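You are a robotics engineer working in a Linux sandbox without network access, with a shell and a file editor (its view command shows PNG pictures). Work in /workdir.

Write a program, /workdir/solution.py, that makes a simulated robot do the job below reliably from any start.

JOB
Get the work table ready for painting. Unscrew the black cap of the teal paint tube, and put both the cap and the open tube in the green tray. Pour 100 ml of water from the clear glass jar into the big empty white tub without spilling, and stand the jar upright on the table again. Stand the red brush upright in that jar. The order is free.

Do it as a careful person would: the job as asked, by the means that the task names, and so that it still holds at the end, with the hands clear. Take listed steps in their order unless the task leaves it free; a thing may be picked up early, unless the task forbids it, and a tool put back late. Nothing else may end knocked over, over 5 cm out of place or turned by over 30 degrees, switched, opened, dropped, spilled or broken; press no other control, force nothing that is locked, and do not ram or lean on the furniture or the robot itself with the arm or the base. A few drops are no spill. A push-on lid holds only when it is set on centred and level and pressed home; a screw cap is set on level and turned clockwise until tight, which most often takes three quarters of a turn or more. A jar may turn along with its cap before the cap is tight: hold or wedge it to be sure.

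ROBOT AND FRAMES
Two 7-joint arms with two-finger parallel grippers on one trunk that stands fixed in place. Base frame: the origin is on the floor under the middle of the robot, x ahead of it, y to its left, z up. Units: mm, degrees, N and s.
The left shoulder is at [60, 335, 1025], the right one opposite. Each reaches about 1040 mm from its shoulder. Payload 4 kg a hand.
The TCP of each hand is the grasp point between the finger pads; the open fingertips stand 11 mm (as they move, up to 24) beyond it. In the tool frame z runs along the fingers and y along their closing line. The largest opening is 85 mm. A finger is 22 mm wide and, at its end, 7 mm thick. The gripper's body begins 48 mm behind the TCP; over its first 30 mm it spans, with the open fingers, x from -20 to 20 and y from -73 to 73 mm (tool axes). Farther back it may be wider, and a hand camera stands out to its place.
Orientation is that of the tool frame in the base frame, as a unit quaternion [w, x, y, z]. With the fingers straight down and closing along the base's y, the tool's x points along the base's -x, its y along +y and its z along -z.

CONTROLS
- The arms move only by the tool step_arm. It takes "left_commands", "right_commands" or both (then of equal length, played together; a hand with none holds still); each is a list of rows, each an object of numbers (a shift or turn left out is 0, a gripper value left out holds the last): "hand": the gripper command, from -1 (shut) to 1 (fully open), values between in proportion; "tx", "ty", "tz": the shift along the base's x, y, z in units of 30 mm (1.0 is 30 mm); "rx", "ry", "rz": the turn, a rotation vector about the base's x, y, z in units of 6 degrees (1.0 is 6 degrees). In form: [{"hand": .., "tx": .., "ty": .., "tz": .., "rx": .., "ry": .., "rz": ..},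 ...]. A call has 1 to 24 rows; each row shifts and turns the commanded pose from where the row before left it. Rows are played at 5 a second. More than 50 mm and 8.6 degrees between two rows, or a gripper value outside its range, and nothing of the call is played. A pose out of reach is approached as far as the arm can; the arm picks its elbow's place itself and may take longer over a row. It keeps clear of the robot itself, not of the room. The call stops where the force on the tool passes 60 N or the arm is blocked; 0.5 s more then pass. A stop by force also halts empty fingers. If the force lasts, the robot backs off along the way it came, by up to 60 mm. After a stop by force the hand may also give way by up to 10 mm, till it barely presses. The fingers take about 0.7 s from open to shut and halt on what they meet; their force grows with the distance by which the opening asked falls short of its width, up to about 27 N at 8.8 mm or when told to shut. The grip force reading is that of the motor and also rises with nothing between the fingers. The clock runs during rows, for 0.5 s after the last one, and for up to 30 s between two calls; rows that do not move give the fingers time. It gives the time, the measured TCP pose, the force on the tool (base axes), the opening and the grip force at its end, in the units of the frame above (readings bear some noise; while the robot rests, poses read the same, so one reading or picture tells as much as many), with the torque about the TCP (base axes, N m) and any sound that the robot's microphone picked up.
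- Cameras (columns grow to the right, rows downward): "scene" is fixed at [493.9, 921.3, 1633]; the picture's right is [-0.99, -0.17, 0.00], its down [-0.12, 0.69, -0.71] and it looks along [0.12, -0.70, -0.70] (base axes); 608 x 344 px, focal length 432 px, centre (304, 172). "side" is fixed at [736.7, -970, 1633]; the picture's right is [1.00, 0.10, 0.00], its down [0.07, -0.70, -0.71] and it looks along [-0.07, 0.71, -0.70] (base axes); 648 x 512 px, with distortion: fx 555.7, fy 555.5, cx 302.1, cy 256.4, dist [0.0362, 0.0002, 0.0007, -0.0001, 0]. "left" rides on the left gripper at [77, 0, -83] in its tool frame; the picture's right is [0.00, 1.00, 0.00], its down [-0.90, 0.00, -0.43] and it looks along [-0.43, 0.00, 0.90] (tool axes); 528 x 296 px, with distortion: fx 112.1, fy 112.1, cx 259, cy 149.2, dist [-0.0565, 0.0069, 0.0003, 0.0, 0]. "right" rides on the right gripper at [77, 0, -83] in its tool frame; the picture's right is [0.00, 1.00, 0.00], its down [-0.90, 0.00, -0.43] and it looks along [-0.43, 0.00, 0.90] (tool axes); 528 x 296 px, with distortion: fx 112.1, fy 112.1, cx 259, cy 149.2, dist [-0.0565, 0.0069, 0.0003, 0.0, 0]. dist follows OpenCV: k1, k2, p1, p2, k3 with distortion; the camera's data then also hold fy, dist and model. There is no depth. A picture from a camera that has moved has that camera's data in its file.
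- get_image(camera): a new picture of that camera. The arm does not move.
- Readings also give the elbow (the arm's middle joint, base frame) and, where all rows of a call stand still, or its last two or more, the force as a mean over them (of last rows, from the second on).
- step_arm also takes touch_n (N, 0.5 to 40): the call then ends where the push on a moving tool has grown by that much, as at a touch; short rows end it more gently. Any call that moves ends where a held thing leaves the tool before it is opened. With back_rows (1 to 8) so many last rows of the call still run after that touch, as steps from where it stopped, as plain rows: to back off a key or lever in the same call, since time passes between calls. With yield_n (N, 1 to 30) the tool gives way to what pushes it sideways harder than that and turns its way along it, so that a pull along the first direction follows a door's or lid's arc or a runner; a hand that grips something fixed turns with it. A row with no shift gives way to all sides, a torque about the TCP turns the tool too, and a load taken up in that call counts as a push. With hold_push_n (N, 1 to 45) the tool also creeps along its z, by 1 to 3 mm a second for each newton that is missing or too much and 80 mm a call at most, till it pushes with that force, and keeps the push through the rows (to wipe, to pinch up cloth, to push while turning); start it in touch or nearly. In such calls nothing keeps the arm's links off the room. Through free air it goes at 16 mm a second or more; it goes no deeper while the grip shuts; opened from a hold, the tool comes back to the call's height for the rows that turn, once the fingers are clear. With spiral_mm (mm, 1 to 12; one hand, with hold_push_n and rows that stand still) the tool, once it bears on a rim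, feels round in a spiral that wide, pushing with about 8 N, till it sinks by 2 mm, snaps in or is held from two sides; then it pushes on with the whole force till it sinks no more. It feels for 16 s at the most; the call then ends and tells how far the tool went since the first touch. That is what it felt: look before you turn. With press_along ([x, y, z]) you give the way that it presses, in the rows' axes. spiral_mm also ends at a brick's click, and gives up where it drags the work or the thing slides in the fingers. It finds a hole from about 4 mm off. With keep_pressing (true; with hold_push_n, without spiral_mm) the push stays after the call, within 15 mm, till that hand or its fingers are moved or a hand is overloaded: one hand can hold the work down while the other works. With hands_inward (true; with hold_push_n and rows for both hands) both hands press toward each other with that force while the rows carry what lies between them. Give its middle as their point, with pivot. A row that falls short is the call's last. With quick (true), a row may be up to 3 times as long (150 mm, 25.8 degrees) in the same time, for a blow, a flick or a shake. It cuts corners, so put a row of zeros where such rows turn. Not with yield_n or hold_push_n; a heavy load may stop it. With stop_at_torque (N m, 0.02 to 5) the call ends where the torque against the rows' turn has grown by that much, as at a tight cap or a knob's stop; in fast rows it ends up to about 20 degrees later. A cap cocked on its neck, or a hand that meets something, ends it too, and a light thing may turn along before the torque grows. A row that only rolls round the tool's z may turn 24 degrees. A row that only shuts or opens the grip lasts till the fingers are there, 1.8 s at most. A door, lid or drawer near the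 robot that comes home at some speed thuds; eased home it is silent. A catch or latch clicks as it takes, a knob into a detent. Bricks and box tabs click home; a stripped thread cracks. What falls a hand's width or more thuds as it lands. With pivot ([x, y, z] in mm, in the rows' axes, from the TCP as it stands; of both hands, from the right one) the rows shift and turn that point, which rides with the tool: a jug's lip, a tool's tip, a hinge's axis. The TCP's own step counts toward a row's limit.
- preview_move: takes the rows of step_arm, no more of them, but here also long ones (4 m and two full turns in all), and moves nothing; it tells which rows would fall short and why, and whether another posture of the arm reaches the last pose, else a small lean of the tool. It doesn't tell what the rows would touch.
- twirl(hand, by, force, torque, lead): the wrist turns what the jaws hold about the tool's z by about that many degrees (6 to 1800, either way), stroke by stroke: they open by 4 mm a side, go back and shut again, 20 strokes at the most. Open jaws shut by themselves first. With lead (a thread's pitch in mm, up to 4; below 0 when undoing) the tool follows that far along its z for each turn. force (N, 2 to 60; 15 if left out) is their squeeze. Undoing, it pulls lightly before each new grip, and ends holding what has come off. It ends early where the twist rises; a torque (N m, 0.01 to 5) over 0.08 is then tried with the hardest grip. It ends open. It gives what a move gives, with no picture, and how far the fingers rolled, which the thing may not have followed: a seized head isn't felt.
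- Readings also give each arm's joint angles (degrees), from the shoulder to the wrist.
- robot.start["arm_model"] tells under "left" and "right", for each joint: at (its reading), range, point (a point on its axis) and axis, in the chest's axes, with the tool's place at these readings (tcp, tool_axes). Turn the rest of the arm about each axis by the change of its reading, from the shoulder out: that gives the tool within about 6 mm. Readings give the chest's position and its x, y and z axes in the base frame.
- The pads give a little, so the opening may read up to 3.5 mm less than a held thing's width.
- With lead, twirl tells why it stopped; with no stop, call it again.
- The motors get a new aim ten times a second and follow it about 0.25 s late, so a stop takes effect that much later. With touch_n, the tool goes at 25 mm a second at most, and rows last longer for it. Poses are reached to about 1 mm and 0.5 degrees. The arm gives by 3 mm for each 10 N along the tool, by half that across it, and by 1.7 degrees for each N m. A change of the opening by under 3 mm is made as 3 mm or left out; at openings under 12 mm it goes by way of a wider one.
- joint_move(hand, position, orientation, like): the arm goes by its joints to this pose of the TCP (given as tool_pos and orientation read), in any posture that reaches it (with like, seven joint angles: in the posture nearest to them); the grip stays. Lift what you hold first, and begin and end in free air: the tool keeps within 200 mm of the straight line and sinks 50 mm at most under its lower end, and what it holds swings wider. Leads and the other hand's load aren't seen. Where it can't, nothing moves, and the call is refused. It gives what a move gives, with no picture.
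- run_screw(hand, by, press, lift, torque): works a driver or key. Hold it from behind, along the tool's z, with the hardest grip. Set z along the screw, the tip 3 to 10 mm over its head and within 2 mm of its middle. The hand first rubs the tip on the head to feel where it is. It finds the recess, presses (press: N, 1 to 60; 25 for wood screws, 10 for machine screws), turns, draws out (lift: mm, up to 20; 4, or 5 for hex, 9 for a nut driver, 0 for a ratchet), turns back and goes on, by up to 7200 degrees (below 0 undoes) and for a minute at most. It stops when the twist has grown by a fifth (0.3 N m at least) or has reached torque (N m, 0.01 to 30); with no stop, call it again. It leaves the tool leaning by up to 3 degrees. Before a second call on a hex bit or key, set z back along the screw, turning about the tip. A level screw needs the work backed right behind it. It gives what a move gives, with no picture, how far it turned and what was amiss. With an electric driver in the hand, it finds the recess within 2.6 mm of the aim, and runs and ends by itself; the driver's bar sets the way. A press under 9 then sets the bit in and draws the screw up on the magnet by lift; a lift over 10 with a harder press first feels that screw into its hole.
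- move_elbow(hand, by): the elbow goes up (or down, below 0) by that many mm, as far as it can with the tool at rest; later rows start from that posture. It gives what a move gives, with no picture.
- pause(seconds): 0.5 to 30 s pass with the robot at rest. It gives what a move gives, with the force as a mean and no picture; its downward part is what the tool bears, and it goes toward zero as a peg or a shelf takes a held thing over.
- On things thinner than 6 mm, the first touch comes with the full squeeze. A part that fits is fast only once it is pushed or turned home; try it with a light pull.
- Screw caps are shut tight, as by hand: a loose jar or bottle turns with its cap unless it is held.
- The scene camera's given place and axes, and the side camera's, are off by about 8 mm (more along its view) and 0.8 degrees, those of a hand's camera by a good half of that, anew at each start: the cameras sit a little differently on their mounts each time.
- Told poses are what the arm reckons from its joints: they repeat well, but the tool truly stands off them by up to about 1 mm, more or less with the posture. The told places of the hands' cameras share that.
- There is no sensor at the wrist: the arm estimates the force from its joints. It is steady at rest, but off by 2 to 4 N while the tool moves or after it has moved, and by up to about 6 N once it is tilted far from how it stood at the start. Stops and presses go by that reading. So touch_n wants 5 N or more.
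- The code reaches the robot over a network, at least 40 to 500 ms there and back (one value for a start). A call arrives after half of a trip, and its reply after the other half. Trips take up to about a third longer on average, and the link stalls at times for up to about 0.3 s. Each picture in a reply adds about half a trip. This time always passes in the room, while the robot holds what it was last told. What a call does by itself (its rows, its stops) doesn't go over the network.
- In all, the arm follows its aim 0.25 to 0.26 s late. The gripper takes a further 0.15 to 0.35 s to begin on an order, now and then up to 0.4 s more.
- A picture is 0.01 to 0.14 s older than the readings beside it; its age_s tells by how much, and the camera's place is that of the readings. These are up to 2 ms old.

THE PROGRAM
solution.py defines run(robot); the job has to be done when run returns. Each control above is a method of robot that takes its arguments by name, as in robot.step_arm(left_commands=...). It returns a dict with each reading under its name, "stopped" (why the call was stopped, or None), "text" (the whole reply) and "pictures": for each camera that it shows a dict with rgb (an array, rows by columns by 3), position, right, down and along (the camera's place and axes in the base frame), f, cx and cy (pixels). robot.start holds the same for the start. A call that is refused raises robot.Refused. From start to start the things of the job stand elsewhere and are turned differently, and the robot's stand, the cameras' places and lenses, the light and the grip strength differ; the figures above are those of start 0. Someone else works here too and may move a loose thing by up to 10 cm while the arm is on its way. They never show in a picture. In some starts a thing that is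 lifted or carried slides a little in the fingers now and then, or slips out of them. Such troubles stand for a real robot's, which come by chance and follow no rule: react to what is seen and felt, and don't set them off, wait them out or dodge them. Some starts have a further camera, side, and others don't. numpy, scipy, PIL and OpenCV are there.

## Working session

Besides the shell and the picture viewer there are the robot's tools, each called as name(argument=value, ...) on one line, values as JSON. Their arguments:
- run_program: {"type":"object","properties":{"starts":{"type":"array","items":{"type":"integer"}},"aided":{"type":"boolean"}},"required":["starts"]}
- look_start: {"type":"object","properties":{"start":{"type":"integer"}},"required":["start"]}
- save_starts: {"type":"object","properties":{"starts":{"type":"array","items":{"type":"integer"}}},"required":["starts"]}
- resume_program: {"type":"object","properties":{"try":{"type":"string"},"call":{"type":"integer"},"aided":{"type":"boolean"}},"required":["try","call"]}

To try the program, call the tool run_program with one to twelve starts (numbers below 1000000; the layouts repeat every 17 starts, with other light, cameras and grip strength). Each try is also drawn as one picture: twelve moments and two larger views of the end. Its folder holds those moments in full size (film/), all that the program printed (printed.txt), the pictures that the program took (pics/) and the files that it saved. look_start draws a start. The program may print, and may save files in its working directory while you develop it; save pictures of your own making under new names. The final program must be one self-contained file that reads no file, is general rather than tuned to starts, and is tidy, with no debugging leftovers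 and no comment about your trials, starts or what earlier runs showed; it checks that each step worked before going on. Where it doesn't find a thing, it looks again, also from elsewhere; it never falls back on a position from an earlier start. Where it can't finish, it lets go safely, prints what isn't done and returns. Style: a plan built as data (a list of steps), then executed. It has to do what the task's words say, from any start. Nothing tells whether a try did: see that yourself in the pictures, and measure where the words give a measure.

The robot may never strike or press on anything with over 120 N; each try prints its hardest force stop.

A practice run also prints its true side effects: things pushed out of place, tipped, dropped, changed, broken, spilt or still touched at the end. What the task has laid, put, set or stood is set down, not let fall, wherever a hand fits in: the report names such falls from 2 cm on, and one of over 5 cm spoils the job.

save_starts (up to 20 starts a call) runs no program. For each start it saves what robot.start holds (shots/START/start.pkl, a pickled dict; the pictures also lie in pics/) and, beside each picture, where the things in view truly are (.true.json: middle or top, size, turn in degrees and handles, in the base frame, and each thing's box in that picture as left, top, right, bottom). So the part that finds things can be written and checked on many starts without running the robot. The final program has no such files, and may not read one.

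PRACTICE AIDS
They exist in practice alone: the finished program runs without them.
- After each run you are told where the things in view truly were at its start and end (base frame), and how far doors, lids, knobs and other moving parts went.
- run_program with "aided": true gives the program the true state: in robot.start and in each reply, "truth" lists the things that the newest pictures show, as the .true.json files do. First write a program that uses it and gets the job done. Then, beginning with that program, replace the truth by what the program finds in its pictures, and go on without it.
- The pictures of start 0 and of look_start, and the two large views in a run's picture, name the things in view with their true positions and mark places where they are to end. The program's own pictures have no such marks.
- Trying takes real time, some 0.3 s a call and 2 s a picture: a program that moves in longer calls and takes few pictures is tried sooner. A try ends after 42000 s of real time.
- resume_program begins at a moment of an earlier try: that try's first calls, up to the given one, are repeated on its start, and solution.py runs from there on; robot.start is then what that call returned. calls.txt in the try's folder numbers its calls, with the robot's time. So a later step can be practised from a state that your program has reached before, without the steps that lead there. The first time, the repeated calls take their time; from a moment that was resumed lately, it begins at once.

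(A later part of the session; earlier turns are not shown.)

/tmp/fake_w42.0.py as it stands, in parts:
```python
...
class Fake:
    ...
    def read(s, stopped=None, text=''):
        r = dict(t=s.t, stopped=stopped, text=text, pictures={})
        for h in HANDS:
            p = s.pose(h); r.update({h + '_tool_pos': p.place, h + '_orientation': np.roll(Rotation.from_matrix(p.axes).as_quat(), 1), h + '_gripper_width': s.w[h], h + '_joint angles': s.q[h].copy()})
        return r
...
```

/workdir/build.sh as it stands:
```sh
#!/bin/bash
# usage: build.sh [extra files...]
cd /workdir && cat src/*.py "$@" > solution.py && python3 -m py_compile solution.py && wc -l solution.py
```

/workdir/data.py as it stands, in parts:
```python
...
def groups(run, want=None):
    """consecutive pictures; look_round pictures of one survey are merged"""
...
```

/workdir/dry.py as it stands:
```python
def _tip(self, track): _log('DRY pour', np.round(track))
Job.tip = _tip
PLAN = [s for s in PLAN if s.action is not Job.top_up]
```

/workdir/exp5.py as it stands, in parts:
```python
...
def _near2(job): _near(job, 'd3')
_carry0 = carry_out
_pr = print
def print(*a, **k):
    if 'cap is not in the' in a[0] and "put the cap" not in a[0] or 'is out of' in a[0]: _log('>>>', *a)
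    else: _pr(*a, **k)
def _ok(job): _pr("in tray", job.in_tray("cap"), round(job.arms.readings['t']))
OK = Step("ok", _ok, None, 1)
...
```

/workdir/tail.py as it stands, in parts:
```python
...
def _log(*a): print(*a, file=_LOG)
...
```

```bash
cd /workdir && python3 - <<'E'
s=open('exp5.py').read()
a=s.index('_carry0 = carry_out'); b=s.index('def _ok(job)')
s=s[:a]+'''_pr = print
def print(*a, **k):
    if not k and isinstance(a[0], str) and ('cap is not in the' in a[0] and "put the cap" not in a[0] or 'is out of' in a[0]): _log('>>>', *a)
    else: _pr(*a, **k)
'''+s[b:]
open('exp5.py','w').write(s)
E
cat fk.py; sed -n 50,100p tail.py; ./build.sh tail.py dry.py exp5.py; timeout 500 python3 fk.py dry.py,exp5.py 0 3 2>&1 | tail -30
```

```text
import sys, fake
fake._log=lambda *a:None
for f in sys.argv[1].split(','): exec(open(f).read(), fake.__dict__)
fake.Fake.start=None
for lay in map(int,sys.argv[2:]): fake.sim(lay,len(sys.argv)==3)
    globals()[name] = g
for _n in 'find_tray find_tub find_tube find_cap find_jar find_brush find_held_tube find_held_brush find_held_jar gauge_jar'.split(): _wrap(_n)
_init0 = Job.__init__
def _init(self, robot):
    global _JOB
    _JOB = self; _init0(self, robot)
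Job.__init__ = _init
_run0 = run
def run(robot):
    try: _run0(robot)
    finally:
        _pk.dump({h: c.error for h, c in _JOB.arms.cameras.items()}, open('mounts.pk', 'wb')); _log('END t', _JOB.arms.readings['t'])
1721 solution.py
L0 t266 wet0 in tray True 134|in tray True 200|in tray True 266|The job is done.  cap/tray:4@grasp<pick_up
L3 t269 wet0 in tray True 135|in tray True 203|in tray True 269|The job is done.  cap/tray:5@pick_up<stow_cap
```

run_program(starts=[148,149], aided=true)

```text
start 148: the program ran to its end; ended at 505 s after 223 calls; force stops 0; side effects: tube teal/cap was dropped, not set down; picture: runs/020_start148/film.png
truly, at the start (base frame, mm): paint tube middle [537.0, -127.0, 754.0], turned 90.0 degrees; letter tray middle [651.0, -392.0, 757.0], turned 19.0 degrees; rinsing jar middle [482.0, 45.0, 790.0], turned 32.0 degrees; mixing tub middle [481.0, 307.0, 819.0], turned 115.0 degrees; work table top [750.0, 0.0, 740.0], turned 0.0 degrees; flat brush middle [821.0, 70.0, 855.0], turned 110.0 degrees; gesso pot lid middle [660.0, 108.0, 789.0], turned -90.0 degrees; varnish pot lid middle [695.0, 210.0, 789.0], turned -90.0 degrees; gesso pot middle [660.0, 108.0, 766.0], turned -90.0 degrees; varnish pot middle [695.0, 210.0, 766.0], turned -90.0 degrees
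truly, at the end (base frame, mm): paint tube middle [667.0, -421.0, 758.0], turned 76.0 degrees; letter tray middle [652.0, -392.0, 757.0], turned 19.0 degrees; rinsing jar middle [482.0, 45.0, 790.0], turned 32.0 degrees; mixing tub middle [481.0, 307.0, 819.0], turned 115.0 degrees; work table top [750.0, 0.0, 740.0], turned 0.0 degrees; flat brush middle [821.0, 70.0, 855.0], turned 110.0 degrees; tube cap middle [541.0, -370.0, 756.0], turned 103.0 degrees; texture paste jar middle [730.0, 715.0, 1102.0], turned 0.0 degrees; jar lid middle [730.0, 715.0, 1140.0], turned 0.0 degrees; lid middle [710.0, 705.0, 893.0], turned -40.0 degrees; yellow paint pot lid middle [667.0, -84.0, 789.0], turned -86.0 degrees; fan plug middle [725.0, 545.0, 784.0], turned 0.0 degrees; yellow paint pot middle [667.0, -84.0, 766.0], turned -86.0 degrees; paint bottle middle [710.0, 705.0, 799.0], turned -40.0 degrees; lid middle [772.0, 735.0, 863.0], turned -48.0 degrees; texture paste jar middle [830.0, 727.0, 1102.0], turned 0.0 degrees
truly, parts that move: small spray bottle trigger turns from 0 (shut) to 20 (open) degrees: -0 at the start, -0 to -0 on the way, -0 at the end; softbox switch turns from -9 (shut) to 9 (open) degrees: 9 at the start, 9 to 9 on the way, 9 at the end
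in tray True 175
Setback in 'near1': the cap is not to be seen where it was.
in tray True 316
Setback in 'near2': the cap is not to be seen where it was.
Setback in 'put the cap in the tray': the right hand met something on its way to the cap.
in tray True 504
The job is done.

start 149: the program ran to its end; ended at 391 s after 201 calls; force stops 0; side effects: tube teal/cap was dropped, not set down; picture: runs/020_start149/film.png
truly, at the start (base frame, mm): paint tube middle [587.0, -127.0, 754.0], turned 90.0 degrees; letter tray middle [565.0, -391.0, 757.0], turned 13.0 degrees; rinsing jar middle [443.0, -92.0, 790.0], turned 115.0 degrees; mixing tub middle [505.0, 253.0, 819.0], turned 87.0 degrees; work table top [800.0, 0.0, 740.0], turned 0.0 degrees; flat brush middle [871.0, 70.0, 855.0], turned 110.0 degrees; gesso pot lid middle [710.0, 108.0, 789.0], turned -90.0 degrees; gesso pot middle [710.0, 108.0, 766.0], turned -90.0 degrees; tube cap middle [640.0, -73.0, 760.0], turned 90.0 degrees; varnish pot lid middle [745.0, 210.0, 789.0], turned -90.0 degrees
truly, at the end (base frame, mm): paint tube middle [566.0, -417.0, 758.0], turned 75.0 degrees; letter tray middle [565.0, -391.0, 757.0], turned 13.0 degrees; rinsing jar middle [443.0, -92.0, 790.0], turned 115.0 degrees; mixing tub middle [505.0, 253.0, 819.0], turned 87.0 degrees; work table top [800.0, 0.0, 740.0], turned 0.0 degrees; flat brush middle [871.0, 70.0, 855.0], turned 110.0 degrees; tube cap middle [461.0, -368.0, 763.0], turned -94.0 degrees; texture paste jar middle [780.0, 715.0, 1102.0], turned 0.0 degrees; lid middle [760.0, 705.0, 893.0], turned -40.0 degrees; fan plug middle [775.0, 545.0, 784.0], turned 0.0 degrees; yellow paint pot lid middle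 [715.0, -80.0, 789.0], turned -90.0 degrees; yellow paint pot middle [715.0, -80.0, 766.0], turned -90.0 degrees; paint bottle middle [760.0, 705.0, 799.0], turned -40.0 degrees; sponge middle [735.0, 320.0, 756.0]; lid middle [822.0, 735.0, 863.0], turned -48.0 degrees
truly, parts that move: small spray bottle trigger turns from 0 (shut) to 20 (open) degrees: -0 at the start, -0 to -0 on the way, -0 at the end
in tray True 150
Setback in 'near1': the cap is not to be seen where it was.
in tray True 273
Setback in 'near2': the cap is not to be seen where it was.
in tray True 390
The job is done.
```

run_program(starts=[150,151,152,153,154,155,156,157], aided=true)

```text
start 150: the program ran to its end; ended at 396 s after 201 calls; force stops 0; side effects: tube teal/cap was dropped, not set down; picture: runs/021_start150/film.png
truly, at the start (base frame, mm): paint tube middle [587.0, -77.0, 754.0], turned 90.0 degrees; letter tray middle [734.0, -356.0, 757.0], turned -90.0 degrees; rinsing jar middle [447.0, 158.0, 790.0], turned 37.0 degrees; mixing tub middle [502.0, 377.0, 819.0], turned 155.0 degrees; work table top [800.0, 50.0, 740.0], turned 0.0 degrees; flat brush middle [871.0, 120.0, 855.0], turned 110.0 degrees; tube cap middle [640.0, -23.0, 760.0], turned 90.0 degrees; gesso pot lid middle [710.0, 158.0, 789.0], turned -90.0 degrees
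truly, at the end (base frame, mm): paint tube middle [732.0, -389.0, 758.0], turned 89.0 degrees; letter tray middle [734.0, -356.0, 757.0], turned -90.0 degrees; rinsing jar middle [447.0, 158.0, 790.0], turned 37.0 degrees; mixing tub middle [502.0, 377.0, 819.0], turned 155.0 degrees; work table top [800.0, 50.0, 740.0], turned 0.0 degrees; flat brush middle [871.0, 120.0, 855.0], turned 110.0 degrees; tube cap middle [658.0, -335.0, 756.0], turned 67.0 degrees; yellow paint pot lid middle [715.0, -30.0, 789.0], turned -90.0 degrees; yellow paint pot middle [715.0, -30.0, 766.0], turned -90.0 degrees; lid middle [760.0, 755.0, 893.0], turned -40.0 degrees; fan plug middle [775.0, 595.0, 784.0], turned 0.0 degrees; jar lid middle [780.0, 765.0, 1140.0], turned 0.0 degrees; sponge middle [735.0, 370.0, 756.0]; green paint pot lid middle [750.0, 62.0, 789.0], turned -90.0 degrees; triangular painting middle [1011.0, -217.0, 757.0], turned 0.0 degrees; green paint pot middle [750.0, 62.0, 766.0], turned -90.0 degrees
truly, parts that move: small spray bottle trigger turns from 0 (shut) to 20 (open) degrees: -0 at the start, -0 to -0 on the way, -0 at the end; softbox switch turns from -9 (shut) to 9 (open) degrees: 9 at the start, 9 to 9 on the way, 9 at the end
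in tray True 155
Setback in 'near1': the cap is not to be seen where it was.
in tray True 276
Setback in 'near2': the cap is not to be seen where it was.
in tray True 396
The job is done.

start 151: the program ran to its end; ended at 420 s after 201 calls; force stops 0; side effects: tube teal/cap was dropped, not set down; picture: runs/021_start151/film.png
truly, at the start (base frame, mm): paint tube middle [587.0, -127.0, 754.0], turned 90.0 degrees; letter tray middle [763.0, -375.0, 757.0], turned -87.0 degrees; rinsing jar middle [491.0, 35.0, 790.0], turned 14.0 degrees; mixing tub middle [505.0, 364.0, 819.0], turned -9.0 degrees; work table top [800.0, 0.0, 740.0], turned 0.0 degrees; flat brush middle [871.0, 70.0, 855.0], turned 110.0 degrees
truly, at the end (base frame, mm): paint tube middle [764.0, -409.0, 758.0], turned 91.0 degrees; letter tray middle [764.0, -375.0, 757.0], turned -87.0 degrees; rinsing jar middle [491.0, 35.0, 790.0], turned 14.0 degrees; mixing tub middle [505.0, 364.0, 819.0], turned -9.0 degrees; work table top [800.0, 0.0, 740.0], turned 0.0 degrees; flat brush middle [871.0, 70.0, 855.0], turned 110.0 degrees; tube cap middle [687.0, -356.0, 756.0], turned -54.0 degrees; yellow paint pot lid middle [715.0, -80.0, 789.0], turned -90.0 degrees; yellow paint pot middle [715.0, -80.0, 766.0], turned -90.0 degrees; lid middle [760.0, 705.0, 893.0], turned -40.0 degrees; fan plug middle [775.0, 545.0, 784.0], turned 0.0 degrees; green paint pot lid middle [750.0, 12.0, 789.0], turned -90.0 degrees; softbox plug middle [710.0, -606.0, 630.0], turned 0.0 degrees; green paint pot middle [750.0, 12.0, 766.0], turned -90.0 degrees; triangular painting middle [1011.0, -267.0, 757.0], turned 0.0 degrees; paint bottle middle [760.0, 705.0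, 799.0], turned -40.0 degrees
truly, parts that move: small spray bottle trigger turns from 0 (shut) to 20 (open) degrees: -0 at the start, -0 to -0 on the way, -0 at the end; softbox switch turns from -9 (shut) to 9 (open) degrees: 9 at the start, 9 to 9 on the way, 9 at the end
in tray True 160
Setback in 'near1': the cap is not to be seen where it was.
in tray True 294
Setback in 'near2': the cap is not to be seen where it was.
in tray True 420
The job is done.

start 152: the program ran to its end; ended at 403 s after 201 calls; force stops 0; side effects: tube teal/cap was dropped, not set down; picture: runs/021_start152/film.png
truly, at the start (base frame, mm): paint tube middle [587.0, -77.0, 754.0], turned 90.0 degrees; letter tray middle [679.0, -382.0, 757.0], turned -91.0 degrees; rinsing jar middle [552.0, 233.0, 790.0], turned 118.0 degrees; mixing tub middle [496.0, 474.0, 819.0], turned -39.0 degrees; work table top [800.0, 50.0, 740.0], turned 0.0 degrees; flat brush middle [871.0, 120.0, 855.0], turned 110.0 degrees; gesso pot lid middle [710.0, 158.0, 789.0], turned -90.0 degrees
truly, at the end (base frame, mm): paint tube middle [682.0, -416.0, 758.0], turned 90.0 degrees; letter tray middle [679.0, -382.0, 757.0], turned -91.0 degrees; rinsing jar middle [552.0, 233.0, 790.0], turned 118.0 degrees; mixing tub middle [496.0, 474.0, 819.0], turned -39.0 degrees; work table top [800.0, 50.0, 740.0], turned 0.0 degrees; flat brush middle [871.0, 120.0, 855.0], turned 110.0 degrees; tube cap middle [606.0, -361.0, 756.0], turned 129.0 degrees; yellow paint pot lid middle [715.0, -30.0, 789.0], turned -90.0 degrees; softbox plug middle [710.0, -556.0, 630.0], turned 0.0 degrees; yellow paint pot middle [715.0, -30.0, 766.0], turned -90.0 degrees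; texture paste jar middle [780.0, 765.0, 1102.0], turned 0.0 degrees; lid middle [760.0, 755.0, 893.0], turned -40.0 degrees; jar lid middle [780.0, 765.0, 1140.0], turned 0.0 degrees; fan plug middle [775.0, 595.0, 784.0], turned 0.0 degrees; sponge middle [735.0, 370.0, 756.0]; paint bottle middle [760.0, 755.0, 799.0], turned -40.0 degrees
truly, parts that move: small spray bottle trigger turns from 0 (shut) to 20 (open) degrees: -0 at the start, -0 to -0 on the way, -0 at the end; softbox switch turns from -9 (shut) to 9 (open) degrees: 9 at the start, 9 to 9 on the way, 9 at the end
in tray True 158
Setback in 'near1': the cap is not to be seen where it was.
in tray True 282
Setback in 'near2': the cap is not to be seen where it was.
in tray True 403
The job is done.

start 153: the program crashed; ended at 295 s after 148 calls; force stops 0; side effects: tube teal/cap on the floor; picture: runs/021_start153/film.png
truly, at the start (base frame, mm): paint tube middle [637.0, -127.0, 754.0], turned 90.0 degrees; letter tray middle [830.0, -310.0, 757.0], turned 90.0 degrees; rinsing jar middle [639.0, 29.0, 790.0], turned 139.0 degrees; mixing tub middle [586.0, 449.0, 819.0], turned -42.0 degrees; work table top [850.0, 0.0, 740.0], turned 0.0 degrees; flat brush middle [921.0, 70.0, 855.0], turned 110.0 degrees
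truly, at the end (base frame, mm): paint tube middle [831.0, -329.0, 758.0], turned 77.0 degrees; letter tray middle [830.0, -310.0, 757.0], turned 90.0 degrees; rinsing jar middle [639.0, 29.0, 790.0], turned 139.0 degrees; mixing tub middle [586.0, 449.0, 819.0], turned -42.0 degrees; work table top [850.0, 0.0, 740.0], turned 0.0 degrees; flat brush middle [921.0, 70.0, 855.0], turned 110.0 degrees; texture paste jar middle [830.0, 715.0, 1102.0], turned 0.0 degrees; lid middle [810.0, 705.0, 893.0], turned -40.0 degrees; fan plug middle [825.0, 545.0, 784.0], turned 0.0 degrees
truly, parts that move: small spray bottle trigger turns from 0 (shut) to 20 (open) degrees: -0 at the start, -0 to -0 on the way, -0 at the end
Setback in 'put the cap in the tray': the cap is not in the right hand.
The cap has moved.
Setback in 'put the cap in the tray': the cap is not in the right hand.
Setback in 'put the cap in the tray': the cap is not in the right hand.
Setback in 'put the cap in the tray': the cap is not in the right hand.
in tray False 295
cap not recovered

start 154: the program ran to its end; ended at 375 s after 178 calls; force stops 0; side effects: none; picture: runs/021_start154/film.png
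truly, at the start (base frame, mm): paint tube middle [587.0, -127.0, 754.0], turned 90.0 degrees; letter tray middle [780.0, -310.0, 757.0], turned 90.0 degrees; rinsing jar middle [586.0, 105.0, 790.0], turned 121.0 degrees; mixing tub middle [549.0, 371.0, 819.0], turned -61.0 degrees; work table top [800.0, 0.0, 740.0], turned 0.0 degrees; flat brush middle [871.0, 70.0, 855.0], turned 110.0 degrees; tube cap middle [640.0, -73.0, 760.0], turned 90.0 degrees; yellow paint pot lid middle [715.0, -80.0, 789.0], turned -90.0 degrees
truly, at the end (base frame, mm): paint tube middle [782.0, -343.0, 758.0], turned 91.0 degrees; letter tray middle [782.0, -311.0, 757.0], turned 90.0 degrees; rinsing jar middle [586.0, 105.0, 790.0], turned 121.0 degrees; mixing tub middle [549.0, 371.0, 819.0], turned -61.0 degrees; work table top [800.0, 0.0, 740.0], turned 0.0 degrees; flat brush middle [871.0, 70.0, 855.0], turned 110.0 degrees; tube cap middle [708.0, -288.0, 756.0], turned 158.0 degrees; yellow paint pot lid middle [715.0, -80.0, 789.0], turned -90.0 degrees; yellow paint pot middle [715.0, -80.0, 766.0], turned -90.0 degrees; green paint pot lid middle [750.0, 12.0, 789.0], turned -90.0 degrees; green paint pot middle [750.0, 12.0, 766.0], turned -90.0 degrees; texture paste jar middle [780.0, 715.0, 1102.0], turned 0.0 degrees; lid middle [760.0, 705.0, 893.0], turned -40.0 degrees; triangular painting middle [1011.0, -267.0, 757.0], turned 0.0 degrees; fan plug middle [775.0, 545.0, 784.0], turned 0.0 degrees; brush pot middle [845.0, 60.0, 792.0], turned 0.0 degrees
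truly, parts that move: small spray bottle trigger turns from 0 (shut) to 20 (open) degrees: -0 at the start, -0 to -0 on the way, -0 at the end
in tray True 112
Setback in 'near1': the cap is not to be seen where it was.
in tray True 247
Setback in 'near2': the cap is not to be seen where it was.
in tray True 375
The job is done.

start 155: the program crashed; ended at 272 s after 129 calls; force stops 0; side effects: tube teal/cap on the floor; picture: runs/021_start155/film.png
truly, at the start (base frame, mm): paint tube middle [587.0, -127.0, 754.0], turned 90.0 degrees; letter tray middle [720.0, -381.0, 757.0], turned -174.0 degrees; rinsing jar middle [598.0, 27.0, 790.0], turned 143.0 degrees; mixing tub middle [509.0, 223.0, 819.0], turned 93.0 degrees; work table top [800.0, 0.0, 740.0], turned 0.0 degrees; flat brush middle [871.0, 70.0, 855.0], turned 110.0 degrees
truly, at the end (base frame, mm): paint tube middle [731.0, -394.0, 758.0], turned 72.0 degrees; letter tray middle [720.0, -381.0, 757.0], turned -174.0 degrees; rinsing jar middle [598.0, 27.0, 790.0], turned 143.0 degrees; mixing tub middle [509.0, 223.0, 819.0], turned 93.0 degrees; work table top [800.0, 0.0, 740.0], turned 0.0 degrees; flat brush middle [871.0, 70.0, 855.0], turned 110.0 degrees; texture paste jar middle [780.0, 715.0, 1102.0], turned 0.0 degrees; lid middle [760.0, 705.0, 893.0], turned -40.0 degrees; jar lid middle [780.0, 715.0, 1140.0], turned 0.0 degrees; fan plug middle [775.0, 545.0, 784.0], turned 0.0 degrees; paint bottle middle [760.0, 705.0, 799.0], turned -40.0 degrees; sponge middle [735.0, 320.0, 756.0]; lid middle [822.0, 735.0, 863.0], turned -48.0 degrees
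truly, parts that move: small spray bottle trigger turns from 0 (shut) to 20 (open) degrees: -0 at the start, -0 to -0 on the way, -0 at the end; softbox switch turns from -9 (shut) to 9 (open) degrees: 9 at the start, 9 to 9 on the way, 9 at the end
Setback in 'put the cap in the tray': the cap is not to be seen where it was.
Setback in 'put the cap in the tray': the cap is not in the right hand.
Setback in 'put the cap in the tray': the cap is not to be seen where it was.
Setback in 'put the cap in the tray': the cap is not to be seen where it was.
in tray False 272
cap not recovered

start 156: the program ran to its end; ended at 447 s after 201 calls; force stops 0; side effects: tube teal/cap was dropped, not set down; picture: runs/021_start156/film.png
truly, at the start (base frame, mm): paint tube middle [537.0, -177.0, 754.0], turned 90.0 degrees; letter tray middle [602.0, -429.0, 757.0], turned 170.0 degrees; rinsing jar middle [394.0, -48.0, 790.0], turned -169.0 degrees; mixing tub middle [438.0, 331.0, 819.0], turned -100.0 degrees; work table top [750.0, -50.0, 740.0], turned 0.0 degrees; flat brush middle [821.0, 20.0, 855.0], turned 110.0 degrees; tube cap middle [590.0, -123.0, 760.0], turned 90.0 degrees; gesso pot lid middle [660.0, 58.0, 789.0], turned -90.0 degrees; yellow paint pot lid middle [665.0, -130.0, 789.0], turned -90.0 degrees; varnish pot lid middle [695.0, 160.0, 789.0], turned -90.0 degrees; gesso pot middle [660.0, 58.0, 766.0], turned -90.0 degrees; yellow paint pot middle [665.0, -130.0, 766.0], turned -90.0 degrees
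truly, at the end (base frame, mm): paint tube middle [610.0, -424.0, 758.0], turned 69.0 degrees; letter tray middle [602.0, -429.0, 757.0], turned 170.0 degrees; rinsing jar middle [394.0, -48.0, 790.0], turned -169.0 degrees; mixing tub middle [438.0, 331.0, 819.0], turned -100.0 degrees; work table top [750.0, -50.0, 740.0], turned 0.0 degrees; flat brush middle [821.0, 20.0, 855.0], turned 110.0 degrees; tube cap middle [513.0, -355.0, 756.0], turned 23.0 degrees; texture paste jar middle [730.0, 665.0, 1102.0], turned 0.0 degrees; jar lid middle [730.0, 665.0, 1140.0], turned 0.0 degrees; yellow paint pot lid middle [665.0, -130.0, 789.0], turned -90.0 degrees; lid middle [710.0, 655.0, 893.0], turned -40.0 degrees; yellow paint pot middle [665.0, -130.0, 766.0], turned -90.0 degrees; fan plug middle [725.0, 495.0, 784.0], turned 0.0 degrees; paint bottle middle [710.0, 655.0, 799.0], turned -40.0 degrees; lid middle [772.0, 685.0, 863.0], turned -48.0 degrees; texture paste jar middle [830.0, 677.0, 1102.0], turned 0.0 degrees
truly, parts that move: small spray bottle trigger turns from 0 (shut) to 20 (open) degrees: -0 at the start, -0 to -0 on the way, -0 at the end
in tray True 173
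Setback in 'near1': the cap is not to be seen where it was.
in tray True 311
Setback in 'near2': the cap is not to be seen where it was.
in tray True 446
The job is done.

start 157: the program ran to its end; ended at 414 s after 201 calls; force stops 0; side effects: tube teal/cap was dropped, not set down; picture: runs/021_start157/film.png
truly, at the start (base frame, mm): paint tube middle [537.0, -77.0, 754.0], turned 90.0 degrees; letter tray middle [583.0, -356.0, 757.0], turned -154.0 degrees; rinsing jar middle [393.0, 131.0, 790.0], turned -57.0 degrees; mixing tub middle [457.0, 330.0, 819.0], turned -126.0 degrees; work table top [750.0, 50.0, 740.0], turned 0.0 degrees; flat brush middle [821.0, 120.0, 855.0], turned 110.0 degrees; gesso pot lid middle [660.0, 158.0, 789.0], turned -90.0 degrees; tube cap middle [590.0, -23.0, 760.0], turned 90.0 degrees
truly, at the end (base frame, mm): paint tube middle [596.0, -400.0, 758.0], turned 76.0 degrees; letter tray middle [583.0, -356.0, 757.0], turned -154.0 degrees; rinsing jar middle [393.0, 131.0, 790.0], turned -57.0 degrees; mixing tub middle [457.0, 330.0, 819.0], turned -126.0 degrees; work table top [750.0, 50.0, 740.0], turned 0.0 degrees; flat brush middle [821.0, 120.0, 855.0], turned 110.0 degrees; tube cap middle [651.0, -258.0, 763.0], turned -83.0 degrees; yellow paint pot lid middle [665.0, -30.0, 789.0], turned -90.0 degrees; yellow paint pot middle [665.0, -30.0, 766.0], turned -90.0 degrees; texture paste jar middle [730.0, 765.0, 1102.0], turned 0.0 degrees; green paint pot lid middle [700.0, 62.0, 789.0], turned -90.0 degrees; lid middle [710.0, 755.0, 893.0], turned -40.0 degrees; fan plug middle [725.0, 595.0, 784.0], turned 0.0 degrees; green paint pot middle [700.0, 62.0, 766.0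], turned -90.0 degrees; triangular painting middle [961.0, -217.0, 757.0], turned 0.0 degrees; sponge middle [685.0, 370.0, 756.0]
truly, parts that move: small spray bottle trigger turns from 0 (shut) to 20 (open) degrees: -0 at the start, -0 to -0 on the way, -0 at the end; softbox switch turns from -9 (shut) to 9 (open) degrees: 9 at the start, 9 to 9 on the way, 9 at the end
in tray True 160
Setback in 'near1': the cap is not to be seen where it was.
in tray True 286
Setback in 'near2': the cap is not to be seen where it was.
in tray True 413
The job is done.
```

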